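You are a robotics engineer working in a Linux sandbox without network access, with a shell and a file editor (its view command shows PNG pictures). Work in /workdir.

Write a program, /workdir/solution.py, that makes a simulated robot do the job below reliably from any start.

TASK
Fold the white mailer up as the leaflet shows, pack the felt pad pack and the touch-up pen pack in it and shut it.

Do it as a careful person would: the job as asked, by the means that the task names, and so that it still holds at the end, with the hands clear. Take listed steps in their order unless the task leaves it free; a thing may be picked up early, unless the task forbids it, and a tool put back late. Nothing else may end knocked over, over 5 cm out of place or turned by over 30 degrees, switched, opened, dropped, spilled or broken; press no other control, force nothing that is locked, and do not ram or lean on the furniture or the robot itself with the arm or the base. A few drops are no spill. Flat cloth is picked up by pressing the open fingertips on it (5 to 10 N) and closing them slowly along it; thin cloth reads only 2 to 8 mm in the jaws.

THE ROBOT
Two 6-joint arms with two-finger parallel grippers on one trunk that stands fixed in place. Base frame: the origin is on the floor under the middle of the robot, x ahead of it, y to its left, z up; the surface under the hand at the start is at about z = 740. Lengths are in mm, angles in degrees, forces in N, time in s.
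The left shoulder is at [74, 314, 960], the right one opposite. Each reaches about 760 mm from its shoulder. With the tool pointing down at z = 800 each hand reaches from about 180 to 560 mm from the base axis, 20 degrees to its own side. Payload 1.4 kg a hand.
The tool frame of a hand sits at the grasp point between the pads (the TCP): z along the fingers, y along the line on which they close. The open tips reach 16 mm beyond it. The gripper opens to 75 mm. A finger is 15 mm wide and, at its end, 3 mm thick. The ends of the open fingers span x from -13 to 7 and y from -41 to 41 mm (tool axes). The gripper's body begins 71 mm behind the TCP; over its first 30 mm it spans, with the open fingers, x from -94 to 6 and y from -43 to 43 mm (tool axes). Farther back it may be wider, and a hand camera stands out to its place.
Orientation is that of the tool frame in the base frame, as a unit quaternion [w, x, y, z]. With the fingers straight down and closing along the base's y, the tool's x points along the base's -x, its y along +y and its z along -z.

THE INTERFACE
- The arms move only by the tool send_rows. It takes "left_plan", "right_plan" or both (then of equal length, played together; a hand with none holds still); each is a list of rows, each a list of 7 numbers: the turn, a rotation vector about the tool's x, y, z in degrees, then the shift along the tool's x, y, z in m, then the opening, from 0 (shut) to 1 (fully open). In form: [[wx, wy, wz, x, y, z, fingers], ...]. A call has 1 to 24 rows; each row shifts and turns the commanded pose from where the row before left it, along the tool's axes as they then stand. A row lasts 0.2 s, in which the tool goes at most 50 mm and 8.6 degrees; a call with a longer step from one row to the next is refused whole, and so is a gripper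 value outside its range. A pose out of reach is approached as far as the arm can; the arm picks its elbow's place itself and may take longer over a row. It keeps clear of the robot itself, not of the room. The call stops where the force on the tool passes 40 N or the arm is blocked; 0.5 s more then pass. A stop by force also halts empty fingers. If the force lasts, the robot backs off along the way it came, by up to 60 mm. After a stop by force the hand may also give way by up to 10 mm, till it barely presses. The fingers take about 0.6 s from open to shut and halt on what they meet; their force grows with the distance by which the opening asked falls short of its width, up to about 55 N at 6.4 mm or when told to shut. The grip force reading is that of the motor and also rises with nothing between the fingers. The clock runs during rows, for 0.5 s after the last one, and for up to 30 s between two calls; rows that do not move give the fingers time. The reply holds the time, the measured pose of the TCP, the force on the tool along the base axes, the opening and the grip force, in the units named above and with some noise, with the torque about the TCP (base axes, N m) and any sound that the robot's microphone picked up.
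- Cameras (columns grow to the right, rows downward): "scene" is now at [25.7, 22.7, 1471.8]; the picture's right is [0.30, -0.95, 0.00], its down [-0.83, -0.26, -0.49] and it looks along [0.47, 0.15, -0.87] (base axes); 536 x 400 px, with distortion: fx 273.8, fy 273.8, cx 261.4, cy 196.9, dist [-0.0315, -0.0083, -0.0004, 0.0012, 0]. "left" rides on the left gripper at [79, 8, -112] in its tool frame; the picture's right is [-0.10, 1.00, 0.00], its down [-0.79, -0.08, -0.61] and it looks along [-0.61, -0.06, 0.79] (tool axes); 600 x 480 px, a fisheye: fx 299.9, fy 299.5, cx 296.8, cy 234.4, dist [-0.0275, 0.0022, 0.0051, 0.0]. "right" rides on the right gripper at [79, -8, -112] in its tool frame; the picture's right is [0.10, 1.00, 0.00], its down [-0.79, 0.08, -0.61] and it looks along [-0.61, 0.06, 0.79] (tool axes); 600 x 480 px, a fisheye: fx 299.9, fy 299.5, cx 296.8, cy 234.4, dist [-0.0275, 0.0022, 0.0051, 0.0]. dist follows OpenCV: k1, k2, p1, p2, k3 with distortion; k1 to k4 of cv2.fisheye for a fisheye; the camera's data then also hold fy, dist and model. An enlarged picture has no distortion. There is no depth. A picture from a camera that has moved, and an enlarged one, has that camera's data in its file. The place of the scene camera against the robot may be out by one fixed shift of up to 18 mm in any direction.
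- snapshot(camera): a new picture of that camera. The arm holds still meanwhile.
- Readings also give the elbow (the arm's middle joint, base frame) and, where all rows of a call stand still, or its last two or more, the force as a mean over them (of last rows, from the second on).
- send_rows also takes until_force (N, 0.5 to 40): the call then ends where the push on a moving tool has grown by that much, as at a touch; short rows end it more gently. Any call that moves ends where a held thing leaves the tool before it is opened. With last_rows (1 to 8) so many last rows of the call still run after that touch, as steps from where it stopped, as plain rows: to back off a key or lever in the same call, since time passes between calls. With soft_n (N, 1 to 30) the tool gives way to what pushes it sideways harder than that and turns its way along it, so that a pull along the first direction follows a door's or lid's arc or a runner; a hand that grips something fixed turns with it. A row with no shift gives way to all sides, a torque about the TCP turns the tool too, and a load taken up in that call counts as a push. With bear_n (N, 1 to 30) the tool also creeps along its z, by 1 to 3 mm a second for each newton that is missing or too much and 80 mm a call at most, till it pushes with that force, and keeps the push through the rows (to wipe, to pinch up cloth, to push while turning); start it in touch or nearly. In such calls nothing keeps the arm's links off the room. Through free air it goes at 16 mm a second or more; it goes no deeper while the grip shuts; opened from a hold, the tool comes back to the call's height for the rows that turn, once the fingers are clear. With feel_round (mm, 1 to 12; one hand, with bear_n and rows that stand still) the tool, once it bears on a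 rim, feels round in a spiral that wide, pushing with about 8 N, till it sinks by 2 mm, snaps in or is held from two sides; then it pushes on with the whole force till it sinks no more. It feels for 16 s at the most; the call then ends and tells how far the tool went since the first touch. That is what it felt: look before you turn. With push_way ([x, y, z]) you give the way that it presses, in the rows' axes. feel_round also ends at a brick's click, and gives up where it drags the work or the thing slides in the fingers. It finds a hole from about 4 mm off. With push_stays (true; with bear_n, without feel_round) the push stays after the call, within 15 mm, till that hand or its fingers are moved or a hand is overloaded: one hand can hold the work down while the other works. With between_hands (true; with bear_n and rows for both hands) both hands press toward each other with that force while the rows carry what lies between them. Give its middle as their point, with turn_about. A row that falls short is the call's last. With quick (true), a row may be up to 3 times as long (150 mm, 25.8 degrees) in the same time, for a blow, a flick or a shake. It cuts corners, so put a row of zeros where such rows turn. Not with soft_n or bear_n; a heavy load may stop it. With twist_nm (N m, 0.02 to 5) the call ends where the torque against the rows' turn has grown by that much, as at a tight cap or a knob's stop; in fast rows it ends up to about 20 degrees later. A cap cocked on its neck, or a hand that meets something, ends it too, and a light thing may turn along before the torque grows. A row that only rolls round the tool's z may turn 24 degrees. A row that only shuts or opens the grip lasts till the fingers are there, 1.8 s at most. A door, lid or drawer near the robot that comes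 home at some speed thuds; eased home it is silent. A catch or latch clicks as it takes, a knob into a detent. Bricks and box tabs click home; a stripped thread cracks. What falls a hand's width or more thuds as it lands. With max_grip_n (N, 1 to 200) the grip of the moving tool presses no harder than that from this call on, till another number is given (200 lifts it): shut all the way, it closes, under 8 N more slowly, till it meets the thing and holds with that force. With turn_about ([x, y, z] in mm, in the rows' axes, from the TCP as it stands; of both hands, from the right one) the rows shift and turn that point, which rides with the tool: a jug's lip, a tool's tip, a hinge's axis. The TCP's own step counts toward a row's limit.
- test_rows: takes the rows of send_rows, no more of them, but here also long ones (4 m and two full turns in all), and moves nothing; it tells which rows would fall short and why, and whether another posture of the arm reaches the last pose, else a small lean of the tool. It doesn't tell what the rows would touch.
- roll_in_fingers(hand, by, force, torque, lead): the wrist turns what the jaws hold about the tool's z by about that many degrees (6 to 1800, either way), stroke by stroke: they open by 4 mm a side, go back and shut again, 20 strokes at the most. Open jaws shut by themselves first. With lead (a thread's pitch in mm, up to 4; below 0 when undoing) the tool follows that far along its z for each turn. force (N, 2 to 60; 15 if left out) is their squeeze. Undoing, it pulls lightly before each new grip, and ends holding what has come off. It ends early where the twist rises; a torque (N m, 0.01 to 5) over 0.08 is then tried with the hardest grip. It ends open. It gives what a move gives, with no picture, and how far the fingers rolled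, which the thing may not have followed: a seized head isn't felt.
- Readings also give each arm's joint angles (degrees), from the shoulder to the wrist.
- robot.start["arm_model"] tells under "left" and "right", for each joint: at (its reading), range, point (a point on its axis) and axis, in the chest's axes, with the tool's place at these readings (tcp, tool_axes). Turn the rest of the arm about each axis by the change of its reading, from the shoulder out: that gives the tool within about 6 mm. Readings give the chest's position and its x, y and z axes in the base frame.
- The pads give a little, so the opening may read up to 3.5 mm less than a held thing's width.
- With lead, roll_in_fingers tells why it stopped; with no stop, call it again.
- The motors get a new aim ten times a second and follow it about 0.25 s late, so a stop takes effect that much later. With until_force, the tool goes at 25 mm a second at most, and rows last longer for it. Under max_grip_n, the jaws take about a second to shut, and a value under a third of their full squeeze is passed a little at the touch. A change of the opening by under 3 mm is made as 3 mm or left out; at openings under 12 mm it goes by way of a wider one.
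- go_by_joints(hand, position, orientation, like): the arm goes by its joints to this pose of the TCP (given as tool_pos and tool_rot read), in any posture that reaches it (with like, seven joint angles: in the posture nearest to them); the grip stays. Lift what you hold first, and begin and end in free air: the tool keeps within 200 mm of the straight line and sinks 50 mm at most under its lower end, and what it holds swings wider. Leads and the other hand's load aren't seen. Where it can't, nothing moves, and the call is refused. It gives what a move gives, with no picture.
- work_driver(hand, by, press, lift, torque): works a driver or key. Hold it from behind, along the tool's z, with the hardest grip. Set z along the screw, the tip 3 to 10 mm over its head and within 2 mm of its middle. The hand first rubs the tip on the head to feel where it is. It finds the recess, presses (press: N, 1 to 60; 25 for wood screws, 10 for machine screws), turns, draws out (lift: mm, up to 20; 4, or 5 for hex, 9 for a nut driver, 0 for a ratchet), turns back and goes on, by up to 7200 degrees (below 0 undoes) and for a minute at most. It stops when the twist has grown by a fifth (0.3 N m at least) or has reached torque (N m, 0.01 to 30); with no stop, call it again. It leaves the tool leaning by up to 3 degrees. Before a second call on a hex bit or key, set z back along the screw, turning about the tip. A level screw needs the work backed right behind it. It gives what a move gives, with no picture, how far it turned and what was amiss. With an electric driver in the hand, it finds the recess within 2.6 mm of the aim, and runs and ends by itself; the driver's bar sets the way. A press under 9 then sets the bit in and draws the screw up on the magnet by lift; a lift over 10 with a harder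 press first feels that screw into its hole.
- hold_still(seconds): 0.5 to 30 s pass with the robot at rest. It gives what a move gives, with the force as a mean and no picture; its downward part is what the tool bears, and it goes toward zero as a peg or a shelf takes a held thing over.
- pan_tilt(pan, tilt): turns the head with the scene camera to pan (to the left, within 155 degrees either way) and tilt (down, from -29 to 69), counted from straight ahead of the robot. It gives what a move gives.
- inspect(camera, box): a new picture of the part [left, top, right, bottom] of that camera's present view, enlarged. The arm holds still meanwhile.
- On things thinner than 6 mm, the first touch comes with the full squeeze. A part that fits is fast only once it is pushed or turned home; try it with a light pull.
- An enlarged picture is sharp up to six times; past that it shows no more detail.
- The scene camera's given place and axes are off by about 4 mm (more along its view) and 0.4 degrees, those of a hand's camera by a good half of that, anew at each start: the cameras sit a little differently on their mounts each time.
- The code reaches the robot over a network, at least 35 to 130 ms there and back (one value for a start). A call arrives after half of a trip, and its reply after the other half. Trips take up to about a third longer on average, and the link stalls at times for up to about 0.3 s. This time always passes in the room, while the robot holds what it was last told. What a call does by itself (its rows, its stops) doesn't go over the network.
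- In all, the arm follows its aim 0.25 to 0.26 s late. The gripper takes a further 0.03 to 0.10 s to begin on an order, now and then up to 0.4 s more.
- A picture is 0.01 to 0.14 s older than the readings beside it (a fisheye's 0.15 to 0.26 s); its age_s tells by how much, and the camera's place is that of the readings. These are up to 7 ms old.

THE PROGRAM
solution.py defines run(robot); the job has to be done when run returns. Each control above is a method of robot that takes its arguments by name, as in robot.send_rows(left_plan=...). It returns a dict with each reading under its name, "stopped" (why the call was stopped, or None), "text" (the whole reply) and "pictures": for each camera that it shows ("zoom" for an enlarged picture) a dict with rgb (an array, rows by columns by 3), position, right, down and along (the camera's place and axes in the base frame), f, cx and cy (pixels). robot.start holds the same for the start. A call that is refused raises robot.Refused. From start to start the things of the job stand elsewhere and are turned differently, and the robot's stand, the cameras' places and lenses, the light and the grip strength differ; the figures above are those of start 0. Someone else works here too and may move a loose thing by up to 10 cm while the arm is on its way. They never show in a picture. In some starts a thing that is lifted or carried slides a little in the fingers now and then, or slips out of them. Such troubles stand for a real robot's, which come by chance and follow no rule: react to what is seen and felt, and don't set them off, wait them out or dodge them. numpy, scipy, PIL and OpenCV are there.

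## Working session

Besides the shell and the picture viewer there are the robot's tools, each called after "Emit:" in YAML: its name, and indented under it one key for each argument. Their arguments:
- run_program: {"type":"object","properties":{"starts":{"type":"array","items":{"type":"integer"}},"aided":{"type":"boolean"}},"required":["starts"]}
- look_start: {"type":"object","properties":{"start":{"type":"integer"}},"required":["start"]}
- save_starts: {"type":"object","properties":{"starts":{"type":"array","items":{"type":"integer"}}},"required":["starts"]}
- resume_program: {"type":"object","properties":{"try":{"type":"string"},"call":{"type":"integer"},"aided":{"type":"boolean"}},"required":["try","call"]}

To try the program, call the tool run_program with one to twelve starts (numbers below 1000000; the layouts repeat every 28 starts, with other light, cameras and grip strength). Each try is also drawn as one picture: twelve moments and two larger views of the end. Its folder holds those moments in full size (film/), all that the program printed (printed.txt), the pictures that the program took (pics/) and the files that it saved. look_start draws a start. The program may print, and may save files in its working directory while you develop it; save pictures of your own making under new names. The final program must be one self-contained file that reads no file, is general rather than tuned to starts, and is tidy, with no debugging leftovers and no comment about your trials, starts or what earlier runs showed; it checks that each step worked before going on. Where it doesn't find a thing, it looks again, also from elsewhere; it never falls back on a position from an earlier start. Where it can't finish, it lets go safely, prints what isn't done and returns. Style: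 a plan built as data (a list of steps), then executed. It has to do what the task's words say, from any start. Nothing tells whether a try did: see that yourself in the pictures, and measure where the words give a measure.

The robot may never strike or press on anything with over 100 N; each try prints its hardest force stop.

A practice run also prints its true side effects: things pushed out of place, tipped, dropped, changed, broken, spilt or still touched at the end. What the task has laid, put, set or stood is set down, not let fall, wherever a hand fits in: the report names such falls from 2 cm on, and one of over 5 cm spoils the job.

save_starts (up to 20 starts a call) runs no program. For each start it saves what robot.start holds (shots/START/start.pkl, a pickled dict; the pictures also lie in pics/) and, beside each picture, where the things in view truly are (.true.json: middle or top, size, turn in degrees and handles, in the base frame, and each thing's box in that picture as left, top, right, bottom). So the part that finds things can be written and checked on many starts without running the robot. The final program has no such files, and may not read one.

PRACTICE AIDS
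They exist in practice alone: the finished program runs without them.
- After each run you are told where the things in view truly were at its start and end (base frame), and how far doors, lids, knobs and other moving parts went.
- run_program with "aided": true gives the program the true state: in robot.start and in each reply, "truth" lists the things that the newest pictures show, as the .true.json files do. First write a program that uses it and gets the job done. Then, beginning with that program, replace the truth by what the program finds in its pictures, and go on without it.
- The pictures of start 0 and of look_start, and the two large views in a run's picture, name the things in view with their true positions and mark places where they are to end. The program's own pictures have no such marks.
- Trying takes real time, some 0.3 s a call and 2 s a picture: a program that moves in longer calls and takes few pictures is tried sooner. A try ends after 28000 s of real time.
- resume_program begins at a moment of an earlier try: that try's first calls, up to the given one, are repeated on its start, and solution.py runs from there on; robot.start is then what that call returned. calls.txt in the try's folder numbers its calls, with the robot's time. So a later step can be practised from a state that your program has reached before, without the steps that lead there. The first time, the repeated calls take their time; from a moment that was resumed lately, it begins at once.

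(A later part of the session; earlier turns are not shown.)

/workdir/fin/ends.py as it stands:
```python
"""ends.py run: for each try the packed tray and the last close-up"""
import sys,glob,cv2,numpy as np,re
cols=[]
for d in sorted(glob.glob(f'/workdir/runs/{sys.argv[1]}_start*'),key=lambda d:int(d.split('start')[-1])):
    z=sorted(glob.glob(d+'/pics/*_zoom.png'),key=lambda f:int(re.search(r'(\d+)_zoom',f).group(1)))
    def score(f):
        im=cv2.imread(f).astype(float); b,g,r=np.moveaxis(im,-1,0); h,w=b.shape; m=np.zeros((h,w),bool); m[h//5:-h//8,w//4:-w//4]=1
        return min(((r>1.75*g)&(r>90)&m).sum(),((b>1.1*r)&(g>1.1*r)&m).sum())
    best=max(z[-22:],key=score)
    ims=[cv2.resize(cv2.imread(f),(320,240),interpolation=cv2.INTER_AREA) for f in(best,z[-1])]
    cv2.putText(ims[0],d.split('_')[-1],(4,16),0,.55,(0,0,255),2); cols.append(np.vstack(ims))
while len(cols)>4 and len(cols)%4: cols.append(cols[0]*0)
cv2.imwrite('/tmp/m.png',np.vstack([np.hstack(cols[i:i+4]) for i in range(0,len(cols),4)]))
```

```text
start 101: the program ran to its end; ended at 1239 s after 588 calls; force stops 0; side effects: none; picture: runs/141_start101/film.png
truly, at the start (base frame, mm): white mailer middle [492.0, -17.0, 741.0], turned 151.0 degrees; felt pad pack middle [384.0, -369.0, 748.0], turned -1.0 degrees; white mailer inside top [490.0, -20.0, 743.0], turned 151.0 degrees; touch-up pen pack middle [471.0, 269.0, 748.0], turned -135.0 degrees; white mailer right inner wall middle [329.0, 74.0, 741.0], turned to -0.0 degrees (shut 90.0, open 0.0); white mailer lid middle [414.0, -156.0, 741.0], turned to -0.0 degrees (shut 90.0, open 0.0); white mailer right lid wing middle [324.0, -106.0, 741.0], turned to 0.0 degrees (shut 90.0, open 0.0); white mailer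 tuck flap middle [377.0, -221.0, 741.0], turned to -0.0 degrees (shut 90.0, open 0.0); white mailer right wall top middle [357.0, 59.0, 741.0], turned to -0.0 degrees (shut 90.0, open 0.0); white mailer right outer wall middle [385.0, 43.0, 741.0], turned to -0.0 degrees (shut 90.0, open 0.0); white mailer back wall middle [452.0, -87.0, 741.0], turned to -0.0 degrees (shut 90.0, open 0.0); white mailer right front ear middle [432.0, 107.0, 741.0], turned to -0.0 degrees (shut 90.0, open 0.0); white mailer right back ear middle [355.0, -31.0, 741.0], turned to 0.0 degrees (shut 90.0, open 0.0); white mailer left lid wing middle [504.0, -206.0, 741.0], turned to 0.0 degrees (shut 90.0, open 0.0); white mailer left back ear middle [551.0, -141.0, 741.0], turned to 0.0 degrees (shut 90.0, open 0.0); white mailer front wall middle [531.0, 53.0, 741.0], turned to 0.0 degrees (shut 90.0, open 0.0)
truly, at the end (base frame, mm): white mailer middle [447.0, 5.0, 741.0], turned -86.0 degrees; touch-up pen pack middle [433.0, 0.0, 751.0], turned 92.0 degrees; white mailer left wall top middle [441.0, 95.0, 800.0], turned to 79.9 degrees (shut 90.0, open 0.0); white mailer left front ear middle [412.0, 93.0, 769.0], turned to 89.5 degrees (shut 90.0, open 0.0); white mailer left outer wall middle [441.0, 98.0, 771.0], turned to 89.6 degrees (shut 90.0, open 0.0); white mailer left inner wall middle [441.0, 91.0, 773.0], turned to 99.2 degrees (shut 90.0, open 0.0); white mailer left lid wing middle [442.0, 87.0, 776.0], turned to 89.1 degrees (shut 90.0, open 0.0); white mailer right front ear middle [423.0, -87.0, 769.0], turned to 89.4 degrees (shut 90.0, open 0.0); white mailer right wall top middle [452.0, -85.0, 800.0], turned to 81.1 degrees (shut 90.0, open 0.0); white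 mailer right outer wall middle [453.0, -89.0, 771.0], turned to 89.6 degrees (shut 90.0, open 0.0); white mailer right inner wall middle [452.0, -81.0, 772.0], turned to 98.1 degrees (shut 90.0, open 0.0); mailer leaflet middle [689.0, -418.0, 873.0], turned -92.0 degrees; white mailer right lid wing middle [453.0, -77.0, 776.0], turned to 89.0 degrees (shut 90.0, open 0.0)
truly, parts that move: white mailer right inner wall turns from 90 (shut) to 0 (open) degrees: -0 at the start, -0 to 110.8 on the way, 98.1 at the end; white mailer lid turns from 90 (shut) to 0 (open) degrees: -0 at the start, -3.3 to 91.4 on the way, 91.4 at the end; white mailer right lid wing turns from 90 (shut) to 0 (open) degrees: 0 at the start, 0 to 144.9 on the way, 89 at the end; white mailer tuck flap turns from 90 (shut) to 0 (open) degrees: -0 at the start, -0 to 144.3 on the way, 88.1 at the end; white mailer right wall top turns from 90 (shut) to 0 (open) degrees: -0 at the start, -0.4 to 96.2 on the way, 81.1 at the end; white mailer right outer wall turns from 90 (shut) to 0 (open) degrees: -0 at the start, -0.8 to 90.7 on the way, 89.6 at the end; white mailer back wall turns from 90 (shut) to 0 (open) degrees: -0 at the start, -0 to 146.4 on the way, 91.2 at the end; white mailer right front ear turns from 90 (shut) to 0 (open) degrees: -0 at the start, -22.2 to 172 on the way, 89.4 at the end
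The mailer is folded, packed and shut.

start 102: the program ran to its end; ended at 1354 s after 644 calls; force stops 0; side effects: none; picture: runs/141_start102/film.png
truly, at the start (base frame, mm): white mailer middle [557.0, 145.0, 741.0], turned 127.0 degrees; felt pad pack middle [430.0, -202.0, 748.0], turned 133.0 degrees; white mailer inside top [553.0, 142.0, 743.0], turned 127.0 degrees; touch-up pen pack middle [663.0, 418.0, 748.0], turned -54.0 degrees; white mailer tuck flap middle [370.0, 2.0, 741.0], turned to -0.0 degrees (shut 90.0, open 0.0); white mailer lid middle [430.0, 48.0, 741.0], turned to -0.0 degrees (shut 90.0, open 0.0); white mailer right lid wing middle [367.0, 130.0, 741.0], turned to 0.0 degrees (shut 90.0, open 0.0); white mailer left lid wing middle [492.0, -34.0, 741.0], turned to 0.0 degrees (shut 90.0, open 0.0); white mailer back wall middle [493.0, 96.0, 741.0], turned to -0.0 degrees (shut 90.0, open 0.0); white mailer right back ear middle [425.0, 186.0, 741.0], turned to 0.0 degrees (shut 90.0, open 0.0); white mailer left back ear middle [562.0, 8.0, 741.0], turned to 0.0 degrees (shut 90.0, open 0.0); white mailer right inner wall middle [443.0, 293.0, 741.0], turned to -0.0 degrees (shut 90.0, open 0.0); white mailer right outer wall middle [482.0, 242.0, 741.0], turned to -0.0 degrees (shut 90.0, open 0.0); white mailer right wall top middle [462.0, 268.0, 741.0], turned to -0.0 degrees (shut 90.0, open 0.0); white mailer left outer wall middle [631.0, 48.0, 741.0], turned to -0.0 degrees (shut 90.0, open 0.0); white mailer left wall top middle [651.0, 22.0, 741.0], turned to -0.0 degrees (shut 90.0, open 0.0)
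truly, at the end (base frame, mm): white mailer middle [440.0, 56.0, 741.0], turned -90.0 degrees; white mailer inside top [444.0, 56.0, 743.0], turned -90.0 degrees; touch-up pen pack middle [427.0, 55.0, 751.0], turned -92.0 degrees; white mailer left wall top middle [440.0, 147.0, 800.0], turned to 80.7 degrees (shut 90.0, open 0.0); white mailer left front ear middle [410.0, 146.0, 769.0], turned to 89.5 degrees (shut 90.0, open 0.0); white mailer left outer wall middle [440.0, 150.0, 771.0], turned to 89.6 degrees (shut 90.0, open 0.0); white mailer left inner wall middle [440.0, 143.0, 772.0], turned to 98.5 degrees (shut 90.0, open 0.0); white mailer left lid wing middle [441.0, 138.0, 776.0], turned to 91.4 degrees (shut 90.0, open 0.0); white mailer front wall middle [388.0, 56.0, 770.0], turned to 89.2 degrees (shut 90.0, open 0.0); white mailer tuck flap middle [391.0, 56.0, 769.0], turned to 88.2 degrees (shut 90.0, open 0.0); white mailer lid middle [440.0, 56.0, 797.0], turned to 91.4 degrees (shut 90.0, open 0.0)
truly, parts that move: white mailer tuck flap turns from 90 (shut) to 0 (open) degrees: -0 at the start, -0.1 to 144.4 on the way, 88.2 at the end; white mailer lid turns from 90 (shut) to 0 (open) degrees: -0 at the start, -2.7 to 91.4 on the way, 91.4 at the end; white mailer right lid wing turns from 90 (shut) to 0 (open) degrees: 0 at the start, 0 to 152.7 on the way, 89 at the end; white mailer left lid wing turns from 90 (shut) to 0 (open) degrees: 0 at the start, -16.4 to 156.1 on the way, 91.4 at the end; white mailer back wall turns from 90 (shut) to 0 (open) degrees: -0 at the start, -0 to 147.4 on the way, 91.3 at the end; white mailer right back ear turns from 90 (shut) to 0 (open) degrees: 0 at the start, -26.9 to 172 on the way, 89.5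 at the end; white mailer left back ear turns from 90 (shut) to 0 (open) degrees: 0 at the start, -26.9 to 167.4 on the way, 89.5 at the end; white mailer right inner wall turns from 90 (shut) to 0 (open) degrees: -0 at the start, -1.3 to 110.5 on the way, 98.5 at the end
The mailer is folded, packed and shut.

start 103: the program ran to its end; ended at 1224 s after 538 calls; force stops 0; side effects: none; picture: runs/141_start103/film.png
truly, at the start (base frame, mm): white mailer middle [467.0, 68.0, 741.0], turned -117.0 degrees; felt pad pack middle [388.0, -381.0, 748.0], turned 126.0 degrees; white mailer inside top [471.0, 66.0, 743.0], turned -117.0 degrees; touch-up pen pack middle [432.0, 301.0, 748.0], turned -107.0 degrees; white mailer right inner wall middle [382.0, -97.0, 741.0], turned to -0.0 degrees (shut 90.0, open 0.0); white mailer right wall top middle [397.0, -69.0, 741.0], turned to -0.0 degrees (shut 90.0, open 0.0); white mailer right outer wall middle [411.0, -41.0, 741.0], turned to -0.0 degrees (shut 90.0, open 0.0); white mailer right front ear middle [346.0, 5.0, 741.0], turned to -0.0 degrees (shut 90.0, open 0.0); white mailer right back ear middle [486.0, -68.0, 741.0], turned to 0.0 degrees (shut 90.0, open 0.0); white mailer front wall middle [396.0, 105.0, 741.0], turned to 0.0 degrees (shut 90.0, open 0.0); white mailer right lid wing middle [562.0, -97.0, 741.0], turned to 0.0 degrees (shut 90.0, open 0.0); white mailer back wall middle [539.0, 31.0, 741.0], turned to -0.0 degrees (shut 90.0, open 0.0); white mailer lid middle [609.0, -5.0, 741.0], turned to -0.0 degrees (shut 90.0, open 0.0); white mailer left front ear middle [449.0, 204.0, 741.0], turned to -0.0 degrees (shut 90.0, open 0.0)
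truly, at the end (base frame, mm): white mailer middle [453.0, 17.0, 741.0], turned -90.0 degrees; touch-up pen pack middle [436.0, 17.0, 751.0], turned 88.0 degrees; white mailer left front ear middle [424.0, 107.0, 769.0], turned to 89.4 degrees (shut 90.0, open 0.0); white mailer left wall top middle [453.0, 107.0, 800.0], turned to 81.2 degrees (shut 90.0, open 0.0); white mailer left outer wall middle [453.0, 110.0, 771.0], turned to 89.6 degrees (shut 90.0, open 0.0); white mailer left inner wall middle [453.0, 103.0, 772.0], turned to 98.0 degrees (shut 90.0, open 0.0); white mailer left lid wing middle [454.0, 99.0, 776.0], turned to 89.5 degrees (shut 90.0, open 0.0); white mailer right wall top middle [454.0, -73.0, 800.0], turned to 84.1 degrees (shut 90.0, open 0.0); white mailer right outer wall middle [454.0, -77.0, 771.0], turned to 89.5 degrees (shut 90.0, open 0.0)
truly, parts that move: white mailer right inner wall turns from 90 (shut) to 0 (open) degrees: -0 at the start, -0 to 110.6 on the way, 95.2 at the end; white mailer right wall top turns from 90 (shut) to 0 (open) degrees: -0 at the start, -0.4 to 98 on the way, 84.1 at the end; white mailer right outer wall turns from 90 (shut) to 0 (open) degrees: -0 at the start, -0.3 to 90.6 on the way, 89.5 at the end; white mailer right front ear turns from 90 (shut) to 0 (open) degrees: -0 at the start, -23.5 to 172 on the way, 89.4 at the end; white mailer right back ear turns from 90 (shut) to 0 (open) degrees: 0 at the start, -27.8 to 172 on the way, 89.5 at the end; white mailer front wall turns from 90 (shut) to 0 (open) degrees: 0 at the start, 0 to 144.7 on the way, 89.3 at the end; white mailer right lid wing turns from 90 (shut) to 0 (open) degrees: 0 at the start, 0 to 146.5 on the way, 89 at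 the end; white mailer back wall turns from 90 (shut) to 0 (open) degrees: -0 at the start, -0 to 148 on the way, 91.2 at the end
pack the felt pad pack: the felt pad pack was moved, or the fingers missed it
The mailer is folded, packed and shut.

start 104: the program ran to its end; ended at 1190 s after 629 calls; force stops 0; side effects: none; picture: runs/141_start104/film.png
truly, at the start (base frame, mm): white mailer middle [528.0, 43.0, 741.0], turned 40.0 degrees; felt pad pack middle [432.0, -225.0, 748.0], turned 134.0 degrees; white mailer inside top [525.0, 46.0, 743.0], turned 40.0 degrees; touch-up pen pack middle [622.0, 403.0, 748.0], turned 130.0 degrees; white mailer tuck flap middle [378.0, 224.0, 741.0], turned to -0.0 degrees (shut 90.0, open 0.0); white mailer left inner wall middle [384.0, -75.0, 741.0], turned to -0.0 degrees (shut 90.0, open 0.0); white mailer right lid wing middle [505.0, 232.0, 741.0], turned to 0.0 degrees (shut 90.0, open 0.0); white mailer lid middle [426.0, 166.0, 741.0], turned to -0.0 degrees (shut 90.0, open 0.0)
truly, at the end (base frame, mm): white mailer middle [426.0, 77.0, 741.0], turned -84.0 degrees; felt pad pack middle [455.0, 57.0, 751.0], turned -83.0 degrees; white mailer inside top [430.0, 77.0, 743.0], turned -84.0 degrees; touch-up pen pack middle [424.0, 436.0, 748.0], turned 180.0 degrees; white mailer left lid wing middle [461.0, 184.0, 849.0], turned to -0.2 degrees (shut 90.0, open 0.0); white mailer left wall top middle [417.0, 166.0, 800.0], turned to 80.1 degrees (shut 90.0, open 0.0); white mailer left front ear middle [388.0, 163.0, 769.0], turned to 89.6 degrees (shut 90.0, open 0.0); white mailer left outer wall middle [417.0, 170.0, 771.0], turned to 89.6 degrees (shut 90.0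, open 0.0); white mailer left inner wall middle [417.0, 163.0, 772.0], turned to 99.0 degrees (shut 90.0, open 0.0); white mailer tuck flap middle [464.0, 81.0, 924.0], turned to 0.7 degrees (shut 90.0, open 0.0); white mailer front wall middle [375.0, 71.0, 770.0], turned to 89.5 degrees (shut 90.0, open 0.0); white mailer lid middle [472.0, 81.0, 849.0], turned to 5.4 degrees (shut 90.0, open 0.0); white mailer back wall middle [477.0, 82.0, 771.0], turned to 90.4 degrees (shut 90.0, open 0.0)
truly, parts that move: white mailer tuck flap turns from 90 (shut) to 0 (open) degrees: -0 at the start, -0 to 4.9 on the way, 0.7 at the end; white mailer left inner wall turns from 90 (shut) to 0 (open) degrees: -0 at the start, -0 to 110.3 on the way, 99 at the end; white mailer right lid wing turns from 90 (shut) to 0 (open) degrees: 0 at the start, 0 to 6.7 on the way, 1 at the end; white mailer lid turns from 90 (shut) to 0 (open) degrees: -0 at the start, -0 to 19.8 on the way, 5.4 at the end; white mailer left lid wing turns from 90 (shut) to 0 (open) degrees: 0 at the start, -15.4 to 11.1 on the way, -0.2 at the end; white mailer back wall turns from 90 (shut) to 0 (open) degrees: -0 at the start, -0 to 147.8 on the way, 90.4 at the end; white mailer right back ear turns from 90 (shut) to 0 (open) degrees: 0 at the start, -27.8 to 172 on the way, 89.4 at the end; white mailer left wall top turns from 90 (shut) to 0 (open) degrees: -0 at the start, -0 to 98.7 on the way, 80.1 at the end
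pack the felt pad pack: the felt pad pack is not to be seen
pack the felt pad pack: the felt pad pack is not to be seen
pack the felt pad pack: the felt pad pack is not to be seen
pack the felt pad pack: the felt pad pack is not to be seen
pack the felt pad pack: the felt pad pack is not to be seen
Not done: pack the felt pad pack; pack the pen pack; fold the tuck in; fold the right wing in; fold the left wing in; shut the lid

start 105: the program ran to its end; ended at 1183 s after 501 calls; force stops 0; side effects: none; picture: runs/141_start105/film.png
truly, at the start (base frame, mm): white mailer middle [483.0, 26.0, 741.0], turned -57.0 degrees; felt pad pack middle [442.0, -244.0, 748.0], turned -95.0 degrees; white mailer inside top [486.0, 28.0, 743.0], turned -57.0 degrees; touch-up pen pack middle [494.0, 344.0, 748.0], turned -14.0 degrees; white mailer front wall middle [416.0, -18.0, 741.0], turned to 0.0 degrees (shut 90.0, open 0.0); white mailer right front ear middle [478.0, -112.0, 741.0], turned to -0.0 degrees (shut 90.0, open 0.0); white mailer left front ear middle [355.0, 76.0, 741.0], turned to -0.0 degrees (shut 90.0, open 0.0); white mailer right outer wall middle [550.0, -77.0, 741.0], turned to -0.0 degrees (shut 90.0, open 0.0); white mailer left outer wall middle [416.0, 128.0, 741.0], turned to -0.0 degrees (shut 90.0, open 0.0); white mailer right wall top middle [568.0, -104.0, 741.0], turned to -0.0 degrees (shut 90.0, open 0.0); white mailer left wall top middle [398.0, 155.0, 741.0], turned to -0.0 degrees (shut 90.0, open 0.0); white mailer right inner wall middle [585.0, -130.0, 741.0], turned to -0.0 degrees (shut 90.0, open 0.0); white mailer left inner wall middle [381.0, 182.0, 741.0], turned to -0.0 degrees (shut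 90.0, open 0.0); white mailer back wall middle [551.0, 70.0, 741.0], turned to -0.0 degrees (shut 90.0, open 0.0); white mailer right back ear middle [611.0, -25.0, 741.0], turned to 0.0 degrees (shut 90.0, open 0.0); white mailer left back ear middle [488.0, 163.0, 741.0], turned to 0.0 degrees (shut 90.0, open 0.0)
truly, at the end (base frame, mm): white mailer middle [389.0, 20.0, 741.0], turned -90.0 degrees; white mailer inside top [393.0, 20.0, 743.0], turned -90.0 degrees; touch-up pen pack middle [375.0, 21.0, 751.0], turned -91.0 degrees; white mailer left wall top middle [388.0, 110.0, 800.0], turned to 82.5 degrees (shut 90.0, open 0.0); white mailer left front ear middle [358.0, 110.0, 769.0], turned to 89.4 degrees (shut 90.0, open 0.0); white mailer left outer wall middle [388.0, 114.0, 771.0], turned to 89.6 degrees (shut 90.0, open 0.0); white mailer left inner wall middle [388.0, 106.0, 772.0], turned to 96.7 degrees (shut 90.0, open 0.0); white mailer left lid wing middle [389.0, 102.0, 776.0], turned to 90.4 degrees (shut 90.0, open 0.0); white mailer right wall top middle [389.0, -70.0, 800.0], turned to 81.8 degrees (shut 90.0, open 0.0); white mailer right front ear middle [360.0, -70.0, 769.0], turned to 89.5 degrees (shut 90.0, open 0.0); white mailer right outer wall middle [389.0, -73.0, 771.0], turned to 89.6 degrees (shut 90.0, open 0.0); white mailer right inner wall middle [389.0, -66.0, 772.0], turned to 97.4 degrees (shut 90.0, open 0.0); white mailer right lid wing middle [390.0, -62.0, 776.0], turned to 90.1 degrees (shut 90.0, open 0.0); white mailer right back ear middle [418.0, -70.0, 769.0], turned to 89.5 degrees (shut 90.0, open 0.0); white mailer front wall middle [337.0, 20.0, 770.0], turned to 89.3 degrees (shut 90.0, open 0.0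); white mailer tuck flap middle [340.0, 20.0, 769.0], turned to 88.1 degrees (shut 90.0, open 0.0)
truly, parts that move: white mailer front wall turns from 90 (shut) to 0 (open) degrees: 0 at the start, 0 to 145.4 on the way, 89.3 at the end; white mailer right front ear turns from 90 (shut) to 0 (open) degrees: -0 at the start, -25.3 to 172 on the way, 89.5 at the end; white mailer left front ear turns from 90 (shut) to 0 (open) degrees: -0 at the start, -25.3 to 172 on the way, 89.4 at the end; white mailer right outer wall turns from 90 (shut) to 0 (open) degrees: -0 at the start, -0.1 to 90.6 on the way, 89.6 at the end; white mailer left outer wall turns from 90 (shut) to 0 (open) degrees: -0 at the start, -0 to 90.5 on the way, 89.6 at the end; white mailer right wall top turns from 90 (shut) to 0 (open) degrees: -0 at the start, -0.4 to 98.5 on the way, 81.8 at the end; white mailer left wall top turns from 90 (shut) to 0 (open) degrees: -0 at the start, -0 to 98.6 on the way, 82.5 at the end; white mailer right inner wall turns from 90 (shut) to 0 (open) degrees: -0 at the start, -0 to 110.5 on the way, 97.4 at the end
The mailer is folded, packed and shut.

start 108: the program ran to its end; ended at 1294 s after 579 calls; force stops 0; side effects: none; picture: runs/141_start108/film.png
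truly, at the start (base frame, mm): white mailer middle [487.0, 109.0, 741.0], turned -111.0 degrees; felt pad pack middle [411.0, -199.0, 748.0], turned 58.0 degrees; white mailer inside top [490.0, 107.0, 743.0], turned -111.0 degrees; touch-up pen pack middle [675.0, 316.0, 748.0], turned 159.0 degrees; white mailer right front ear middle [373.0, 31.0, 741.0], turned to -0.0 degrees (shut 90.0, open 0.0); white mailer right inner wall middle [421.0, -66.0, 741.0], turned to -0.0 degrees (shut 90.0, open 0.0); white mailer right wall top middle [432.0, -36.0, 741.0], turned to -0.0 degrees (shut 90.0, open 0.0); white mailer right outer wall middle [444.0, -6.0, 741.0], turned to -0.0 degrees (shut 90.0, open 0.0); white mailer front wall middle [412.0, 137.0, 741.0], turned to 0.0 degrees (shut 90.0, open 0.0); white mailer right back ear middle [521.0, -24.0, 741.0], turned to 0.0 degrees (shut 90.0, open 0.0); white mailer back wall middle [562.0, 80.0, 741.0], turned to -0.0 degrees (shut 90.0, open 0.0); white mailer right lid wing middle [600.0, -44.0, 741.0], turned to 0.0 degrees (shut 90.0, open 0.0); white mailer left front ear middle [452.0, 242.0, 741.0], turned to -0.0 degrees (shut 90.0, open 0.0); white mailer left outer wall middle [530.0, 223.0, 741.0], turned to -0.0 degrees (shut 90.0, open 0.0)
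truly, at the end (base frame, mm): white mailer middle [448.0, 64.0, 741.0], turned -89.0 degrees; touch-up pen pack middle [434.0, 64.0, 751.0], turned 88.0 degrees; white mailer left wall top middle [447.0, 154.0, 800.0], turned to 81.6 degrees (shut 90.0, open 0.0); white mailer left front ear middle [417.0, 154.0, 769.0], turned to 89.4 degrees (shut 90.0, open 0.0); white mailer left outer wall middle [447.0, 158.0, 771.0], turned to 89.6 degrees (shut 90.0, open 0.0); white mailer left inner wall middle [447.0, 151.0, 772.0], turned to 97.6 degrees (shut 90.0, open 0.0); white mailer left lid wing middle [448.0, 147.0, 776.0], turned to 89.0 degrees (shut 90.0, open 0.0); white mailer front wall middle [396.0, 63.0, 770.0], turned to 89.3 degrees (shut 90.0, open 0.0); white mailer tuck flap middle [399.0, 64.0, 769.0], turned to 88.1 degrees (shut 90.0, open 0.0); white mailer lid middle [448.0, 64.0, 797.0], turned to 91.5 degrees (shut 90.0, open 0.0)
truly, parts that move: white mailer right front ear turns from 90 (shut) to 0 (open) degrees: -0 at the start, -27.9 to 172 on the way, 89.5 at the end; white mailer right inner wall turns from 90 (shut) to 0 (open) degrees: -0 at the start, -0 to 110.2 on the way, 97.7 at the end; white mailer right wall top turns from 90 (shut) to 0 (open) degrees: -0 at the start, -0.4 to 98.4 on the way, 81.5 at the end; white mailer right outer wall turns from 90 (shut) to 0 (open) degrees: -0 at the start, -0.2 to 90.6 on the way, 89.6 at the end; white mailer front wall turns from 90 (shut) to 0 (open) degrees: 0 at the start, 0 to 146.9 on the way, 89.3 at the end; white mailer right back ear turns from 90 (shut) to 0 (open) degrees: 0 at the start, -27.2 to 172 on the way, 89.4 at the end; white mailer back wall turns from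 90 (shut) to 0 (open) degrees: -0 at the start, -0 to 147.4 on the way, 91.2 at the end; white mailer right lid wing turns from 90 (shut) to 0 (open) degrees: 0 at the start, 0 to 154.1 on the way, 90.2 at the end
pack the pen pack: the pen pack was moved, or the fingers missed it
The mailer is folded, packed and shut.

start 118: the program ran to its end; ended at 1118 s after 484 calls; force stops 0; side effects: none; picture: runs/141_start118/film.png
truly, at the start (base frame, mm): white mailer middle [450.0, -18.0, 741.0], turned -83.0 degrees; felt pad pack middle [523.0, -311.0, 748.0], turned -80.0 degrees; white mailer inside top [454.0, -18.0, 743.0], turned -83.0 degrees; touch-up pen pack middle [541.0, 303.0, 748.0], turned -81.0 degrees; white mailer right front ear middle [385.0, -139.0, 741.0], turned to -0.0 degrees (shut 90.0, open 0.0); white mailer front wall middle [370.0, -28.0, 741.0], turned to 0.0 degrees (shut 90.0, open 0.0); white mailer right outer wall middle [464.0, -140.0, 741.0], turned to -0.0 degrees (shut 90.0, open 0.0); white mailer right wall top middle [468.0, -172.0, 741.0], turned to -0.0 degrees (shut 90.0, open 0.0); white mailer right inner wall middle [472.0, -203.0, 741.0], turned to -0.0 degrees (shut 90.0, open 0.0); white mailer left front ear middle [359.0, 84.0, 741.0], turned to -0.0 degrees (shut 90.0, open 0.0); white mailer right back ear middle [542.0, -121.0, 741.0], turned to 0.0 degrees (shut 90.0, open 0.0); white mailer back wall middle [530.0, -9.0, 741.0], turned to -0.0 degrees (shut 90.0, open 0.0); white mailer left outer wall middle [436.0, 103.0, 741.0], turned to -0.0 degrees (shut 90.0, open 0.0); white mailer left wall top middle [432.0, 135.0, 741.0], turned to -0.0 degrees (shut 90.0,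 open 0.0); white mailer left back ear middle [516.0, 102.0, 741.0], turned to 0.0 degrees (shut 90.0, open 0.0); white mailer right lid wing middle [621.0, -102.0, 741.0], turned to 0.0 degrees (shut 90.0, open 0.0)
truly, at the end (base frame, mm): white mailer middle [427.0, 36.0, 741.0], turned -90.0 degrees; touch-up pen pack middle [413.0, 36.0, 751.0], turned -90.0 degrees; white mailer left wall top middle [426.0, 126.0, 800.0], turned to 82.1 degrees (shut 90.0, open 0.0); white mailer left front ear middle [397.0, 126.0, 769.0], turned to 89.4 degrees (shut 90.0, open 0.0); white mailer left outer wall middle [426.0, 130.0, 771.0], turned to 89.6 degrees (shut 90.0, open 0.0); white mailer left inner wall middle [426.0, 122.0, 772.0], turned to 97.1 degrees (shut 90.0, open 0.0); white mailer left lid wing middle [427.0, 117.0, 776.0], turned to 93.0 degrees (shut 90.0, open 0.0); white mailer right wall top middle [427.0, -54.0, 800.0], turned to 80.5 degrees (shut 90.0, open 0.0); white mailer right front ear middle [398.0, -54.0, 769.0], turned to 89.5 degrees (shut 90.0, open 0.0); white mailer right outer wall middle [427.0, -58.0, 771.0], turned to 89.6 degrees (shut 90.0, open 0.0); white mailer right inner wall middle [427.0, -50.0, 772.0], turned to 98.7 degrees (shut 90.0, open 0.0); white mailer right lid wing middle [428.0, -46.0, 776.0], turned to 89.1 degrees (shut 90.0, open 0.0); white mailer right back ear middle [456.0, -54.0, 769.0], turned to 89.5 degrees (shut 90.0, open 0.0)
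truly, parts that move: white mailer right front ear turns from 90 (shut) to 0 (open) degrees: -0 at the start, -25.2 to 172 on the way, 89.5 at the end; white mailer front wall turns from 90 (shut) to 0 (open) degrees: 0 at the start, 0 to 145.4 on the way, 89.2 at the end; white mailer right outer wall turns from 90 (shut) to 0 (open) degrees: -0 at the start, -0.4 to 90.6 on the way, 89.6 at the end; white mailer right wall top turns from 90 (shut) to 0 (open) degrees: -0 at the start, -0.4 to 98.2 on the way, 80.5 at the end; white mailer right inner wall turns from 90 (shut) to 0 (open) degrees: -0 at the start, -0 to 110.3 on the way, 98.7 at the end; white mailer left front ear turns from 90 (shut) to 0 (open) degrees: -0 at the start, -25.2 to 170.3 on the way, 89.4 at the end; white mailer right back ear turns from 90 (shut) to 0 (open) degrees: 0 at the start, -27.8 to 172 on the way, 89.5 at the end; white mailer back wall turns from 90 (shut) to 0 (open) degrees: -0 at the start, -0 to 148.1 on the way, 91.2 at the end
The mailer is folded, packed and shut.

start 122: the program ran to its end; ended at 1219 s after 557 calls; force stops 0; side effects: none; picture: runs/141_start122/film.png
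truly, at the start (base frame, mm): white mailer middle [428.0, 120.0, 741.0], turned 158.0 degrees; felt pad pack middle [365.0, -318.0, 748.0], turned -48.0 degrees; white mailer inside top [426.0, 116.0, 743.0], turned 158.0 degrees; touch-up pen pack middle [378.0, 398.0, 748.0], turned 151.0 degrees; white mailer right front ear middle [354.0, 236.0, 741.0], turned to -0.0 degrees (shut 90.0, open 0.0); white mailer right lid wing middle [272.0, 12.0, 741.0], turned to 0.0 degrees (shut 90.0, open 0.0); white mailer right outer wall middle [315.0, 167.0, 741.0], turned to -0.0 degrees (shut 90.0, open 0.0); white mailer tuck flap middle [339.0, -97.0, 741.0], turned to -0.0 degrees (shut 90.0, open 0.0); white mailer right wall top middle [285.0, 179.0, 741.0], turned to -0.0 degrees (shut 90.0, open 0.0); white mailer lid middle [367.0, -27.0, 741.0], turned to -0.0 degrees (shut 90.0, open 0.0); white mailer front wall middle [459.0, 194.0, 741.0], turned to 0.0 degrees (shut 90.0, open 0.0); white mailer right inner wall middle [256.0, 191.0, 741.0], turned to -0.0 degrees (shut 90.0, open 0.0); white mailer right back ear middle [294.0, 90.0, 741.0], turned to 0.0 degrees (shut 90.0, open 0.0); white mailer back wall middle [397.0, 45.0, 741.0], turned to -0.0 degrees (shut 90.0, open 0.0); white mailer left lid wing middle [462.0, -67.0, 741.0], turned to 0.0 degrees (shut 90.0, open 0.0); white mailer left front ear middle [562.0, 150.0, 741.0], turned to -0.0 degrees (shut 90.0, open 0.0)
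truly, at the end (base frame, mm): white mailer middle [456.0, 56.0, 741.0], turned -91.0 degrees; touch-up pen pack middle [443.0, 52.0, 751.0], turned 88.0 degrees; white mailer left front ear middle [428.0, 147.0, 769.0], turned to 89.5 degrees (shut 90.0, open 0.0); white mailer left wall top middle [458.0, 146.0, 800.0], turned to 80.0 degrees (shut 90.0, open 0.0); white mailer left outer wall middle [458.0, 150.0, 771.0], turned to 89.6 degrees (shut 90.0, open 0.0); white mailer left inner wall middle [458.0, 142.0, 773.0], turned to 99.2 degrees (shut 90.0, open 0.0); white mailer left lid wing middle [459.0, 138.0, 776.0], turned to 89.0 degrees (shut 90.0, open 0.0); mailer leaflet middle [649.0, -320.0, 873.0], turned -90.0 degrees; white mailer front wall middle [404.0, 57.0, 770.0], turned to 89.3 degrees (shut 90.0, open 0.0); white mailer tuck flap middle [407.0, 57.0, 769.0], turned to 88.1 degrees (shut 90.0, open 0.0); white mailer lid middle [457.0, 56.0, 797.0], turned to 91.5 degrees (shut 90.0, open 0.0)
truly, parts that move: white mailer right front ear turns from 90 (shut) to 0 (open) degrees: -0 at the start, -22 to 172 on the way, 89.4 at the end; white mailer right lid wing turns from 90 (shut) to 0 (open) degrees: 0 at the start, 0 to 152.1 on the way, 89 at the end; white mailer right outer wall turns from 90 (shut) to 0 (open) degrees: -0 at the start, -0.1 to 90.6 on the way, 89.6 at the end; white mailer tuck flap turns from 90 (shut) to 0 (open) degrees: -0 at the start, -0 to 144 on the way, 88.1 at the end; white mailer right wall top turns from 90 (shut) to 0 (open) degrees: -0 at the start, -0.4 to 98.3 on the way, 80.8 at the end; white mailer lid turns from 90 (shut) to 0 (open) degrees: -0 at the start, -2.3 to 91.5 on the way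, 91.5 at the end; white mailer front wall turns from 90 (shut) to 0 (open) degrees: 0 at the start, 0 to 144.2 on the way, 89.3 at the end; white mailer right inner wall turns from 90 (shut) to 0 (open) degrees: -0 at the start, -0 to 110.7 on the way, 98.4 at the end
The mailer is folded, packed and shut.

start 144: the program ran to its end; ended at 1294 s after 623 calls; force stops 0; side effects: none; picture: runs/141_start144/film.png
truly, at the start (base frame, mm): white mailer middle [335.0, 17.0, 741.0], turned 24.0 degrees; felt pad pack middle [380.0, -392.0, 748.0], turned 9.0 degrees; white mailer inside top [334.0, 21.0, 743.0], turned 24.0 degrees; touch-up pen pack middle [486.0, 346.0, 748.0], turned 169.0 degrees; white mailer right lid wing middle [365.0, 205.0, 741.0], turned to 0.0 degrees (shut 90.0, open 0.0); white mailer right back ear middle [406.0, 135.0, 741.0], turned to 0.0 degrees (shut 90.0, open 0.0); white mailer lid middle [271.0, 163.0, 741.0], turned to -0.0 degrees (shut 90.0, open 0.0); white mailer back wall middle [303.0, 91.0, 741.0], turned to -0.0 degrees (shut 90.0, open 0.0); white mailer left front ear middle [264.0, -101.0, 741.0], turned to -0.0 degrees (shut 90.0, open 0.0); white mailer front wall middle [367.0, -56.0, 741.0], turned to 0.0 degrees (shut 90.0, open 0.0); white mailer tuck flap middle [241.0, 232.0, 741.0], turned to -0.0 degrees (shut 90.0, open 0.0); white mailer right outer wall middle [447.0, 66.0, 741.0], turned to -0.0 degrees (shut 90.0, open 0.0); white mailer right wall top middle [477.0, 79.0, 741.0], turned to -0.0 degrees (shut 90.0, open 0.0); white mailer right inner wall middle [506.0, 92.0, 741.0], turned to -0.0 degrees (shut 90.0, open 0.0); white mailer left lid wing middle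 [177.0, 122.0, 741.0], turned to 0.0 degrees (shut 90.0, open 0.0); white mailer left outer wall middle [223.0, -32.0, 741.0], turned to -0.0 degrees (shut 90.0, open 0.0)
truly, at the end (base frame, mm): white mailer middle [442.0, 12.0, 741.0], turned -84.0 degrees; touch-up pen pack middle [429.0, 8.0, 751.0], turned 95.0 degrees; white mailer left wall top middle [432.0, 101.0, 800.0], turned to 80.5 degrees (shut 90.0, open 0.0); white mailer left front ear middle [403.0, 98.0, 769.0], turned to 89.5 degrees (shut 90.0, open 0.0); white mailer left outer wall middle [432.0, 105.0, 771.0], turned to 89.6 degrees (shut 90.0, open 0.0); mailer leaflet middle [637.0, -367.0, 873.0], turned -94.0 degrees; white mailer left inner wall middle [433.0, 98.0, 772.0], turned to 98.7 degrees (shut 90.0, open 0.0); white mailer left lid wing middle [434.0, 93.0, 776.0], turned to 90.9 degrees (shut 90.0, open 0.0); white mailer right wall top middle [452.0, -78.0, 800.0], turned to 84.8 degrees (shut 90.0, open 0.0); white mailer right outer wall middle [453.0, -81.0, 771.0], turned to 89.5 degrees (shut 90.0, open 0.0); white mailer right inner wall middle [452.0, -74.0, 772.0], turned to 94.5 degrees (shut 90.0, open 0.0); white mailer right lid wing middle [453.0, -70.0, 776.0], turned to 89.0 degrees (shut 90.0, open 0.0)
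truly, parts that move: white mailer right lid wing turns from 90 (shut) to 0 (open) degrees: 0 at the start, 0 to 151.1 on the way, 89 at the end; white mailer right back ear turns from 90 (shut) to 0 (open) degrees: 0 at the start, -27.8 to 172 on the way, 89.4 at the end; white mailer lid turns from 90 (shut) to 0 (open) degrees: -0 at the start, -3.1 to 91.5 on the way, 91.4 at the end; white mailer back wall turns from 90 (shut) to 0 (open) degrees: -0 at the start, -0 to 147.9 on the way, 91.2 at the end; white mailer left front ear turns from 90 (shut) to 0 (open) degrees: -0 at the start, -22.2 to 171.9 on the way, 89.5 at the end; white mailer front wall turns from 90 (shut) to 0 (open) degrees: 0 at the start, 0 to 144.1 on the way, 89.3 at the end; white mailer tuck flap turns from 90 (shut) to 0 (open) degrees: -0 at the start, -0 to 147.4 on the way, 88.1 at the end; white mailer right outer wall turns from 90 (shut) to 0 (open) degrees: -0 at the start, -0.5 to 90.6 on the way, 89.5 at the end
pack the pen pack: stopped in row 10 (left hand): the held thing left the tool; the commanded pose is now the measured one
The mailer is folded, packed and shut.
```

```bash
cd /workdir && python fin/ends.py 141 && ls runs/141_start104/pics | tail -40 && cat runs/141_start104/printed.txt | tail -20
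```

```text
647_right.json
647_right.png
648_left.json
648_left.png
650_scene.json
650_scene.png
653_scene.json
653_scene.png
655_zoom.json
655_zoom.png
657_zoom.json
657_zoom.png
658_scene.json
658_scene.png
660_scene.json
660_scene.png
661_right.json
661_right.png
662_left.json
662_left.png
664_scene.json
664_scene.png
665_right.json
665_right.png
666_left.json
666_left.png
668_scene.json
668_scene.png
669_right.json
669_right.png
670_left.json
670_left.png
672_scene.json
672_scene.png
675_scene.json
675_scene.png
677_zoom.json
677_zoom.png
678_zoom.json
678_zoom.png
pack the felt pad pack: the felt pad pack is not to be seen
pack the felt pad pack: the felt pad pack is not to be seen
pack the felt pad pack: the felt pad pack is not to be seen
pack the felt pad pack: the felt pad pack is not to be seen
pack the felt pad pack: the felt pad pack is not to be seen
Not done: pack the felt pad pack; pack the pen pack; fold the tuck in; fold the right wing in; fold the left wing in; shut the lid
```

```bash
cd /workdir && grep -n "def see_packs" -A75 fin/see.py | head -150; grep -n "def shows_in_tray" -A40 fin/*.py | head -80
```

```text
fin/see.py:129:def shows_in_tray(view, box, name):
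fin/see.py-130-    """Whether enough of this pack shows in the mailer's tray."""
fin/see.py-131-    length, width, height = PACKS[name]
fin/see.py-132-    colour = view.green < .84 if name == 'pen pack' else view.b > 1.45 * view.grey() * (view.r + .02)
fin/see.py-133-    x, y = np.arange(-45, 75.), np.arange(-90, 91.)
fin/see.py-134-    uv = view.pixels(at(box, np.stack(np.broadcast_arrays(x[:, None], y, CARD / 2 + height), -1))).astype('f4')
fin/see.py-135-    chart = cv2.remap(colour.astype('u1'), uv[..., 0], uv[..., 1], cv2.INTER_NEAREST)
fin/see.py-136-    return opened(closed(chart, 5), 4).sum() >= .15 * length * width
fin/see.py-137-
fin/see.py-138-
fin/see.py-139-def spot_table_edge(view):
fin/see.py-140-    """How far ahead of the robot the table top begins."""
fin/see.py-141-    chart, x, y = view.from_above(view.r * (view.b < 1.25 * view.r), TABLE, 2.)
fin/see.py-142-    level = np.percentile(chart[:, np.abs(y) < 480], 70, axis=1)
fin/see.py-143-    top = level > .85 * np.median(level[(x > 360) & (x < 460)])
fin/see.py-144-    return x[np.argmax(np.convolve(top, np.ones(25), 'valid') == 25)]
fin/see.py-145-
fin/see.py-146-
fin/see.py-147-def spot_leaflet(view, blank, edge):
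fin/see.py-148-    """The near left corner of the leaflet's stand, or None."""
fin/see.py-149-    chart, x, y = view.from_above((view.b > 1.3) & (view.b > 1.45 * view.r), TABLE, 3.)
fin/see.py-150-    chart = (chart > .5) & (x[:, None] > edge + 150) & (x[:, None] < edge + 500) & (y < 100) & (y > -400)
fin/see.py-151-    covered = np.zeros(chart.shape, 'u1')
fin/see.py-152-    for panel in PANELS.values():
fin/see.py-153-        outline = at(blank, np.c_[panel[3], np.zeros(len(panel[3]))])[:, :2]
fin/see.py-154-        cv2.fillPoly(covered, [((outline - [x[0], y[0]]) / 3)[:, ::-1].round().astype('i4')], 1)
fin/see.py-155-    chart = closed(chart.astype('u1'), 3) > grown(covered, 7)
fin/see.py-156-    _, labels, stats, _ = cv2.connectedComponentsWithStats(opened(chart.astype('u1'), 5))
fin/see.py-157-    if len(stats) < 2 or stats[1:, 4].max() < 600:
fin/see.py-158-        return None
fin/see.py-159-    i, j = np.nonzero(labels == 1 + stats[1:, 4].argmax())
fin/see.py-160-    near = np.percentile(x[i], 1)
fin/see.py-161-    return np.array([near, np.percentile(y[j][x[i] < near + 50], 99.5)])
fin/see.py-162-
fin/see.py-163-
fin/see.py-164-def fit_flat(pic, place, spread, reaches):
fin/see.py-165-    """Fit the flat blank's outline; place(x) gives the camera's and the blank's pose for the unknowns x.
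fin/see.py-166-    Returns both poses, and the number and the share of the edge points that agree with them."""
fin/see.py-167-    blue = cv2.GaussianBlur(pic['rgb'][:, :, 2].astype('f4'), (0, 0), .7)
fin/see.py-168-    dark = grown(opened((pic['rgb'].max(2) < 85).astype('u1'), 7), 9).astype('f4')
fin/see.py-169-    P, x = EDGE_POINT + [0, 0, CARD / 2], np.zeros(len(spread))
```

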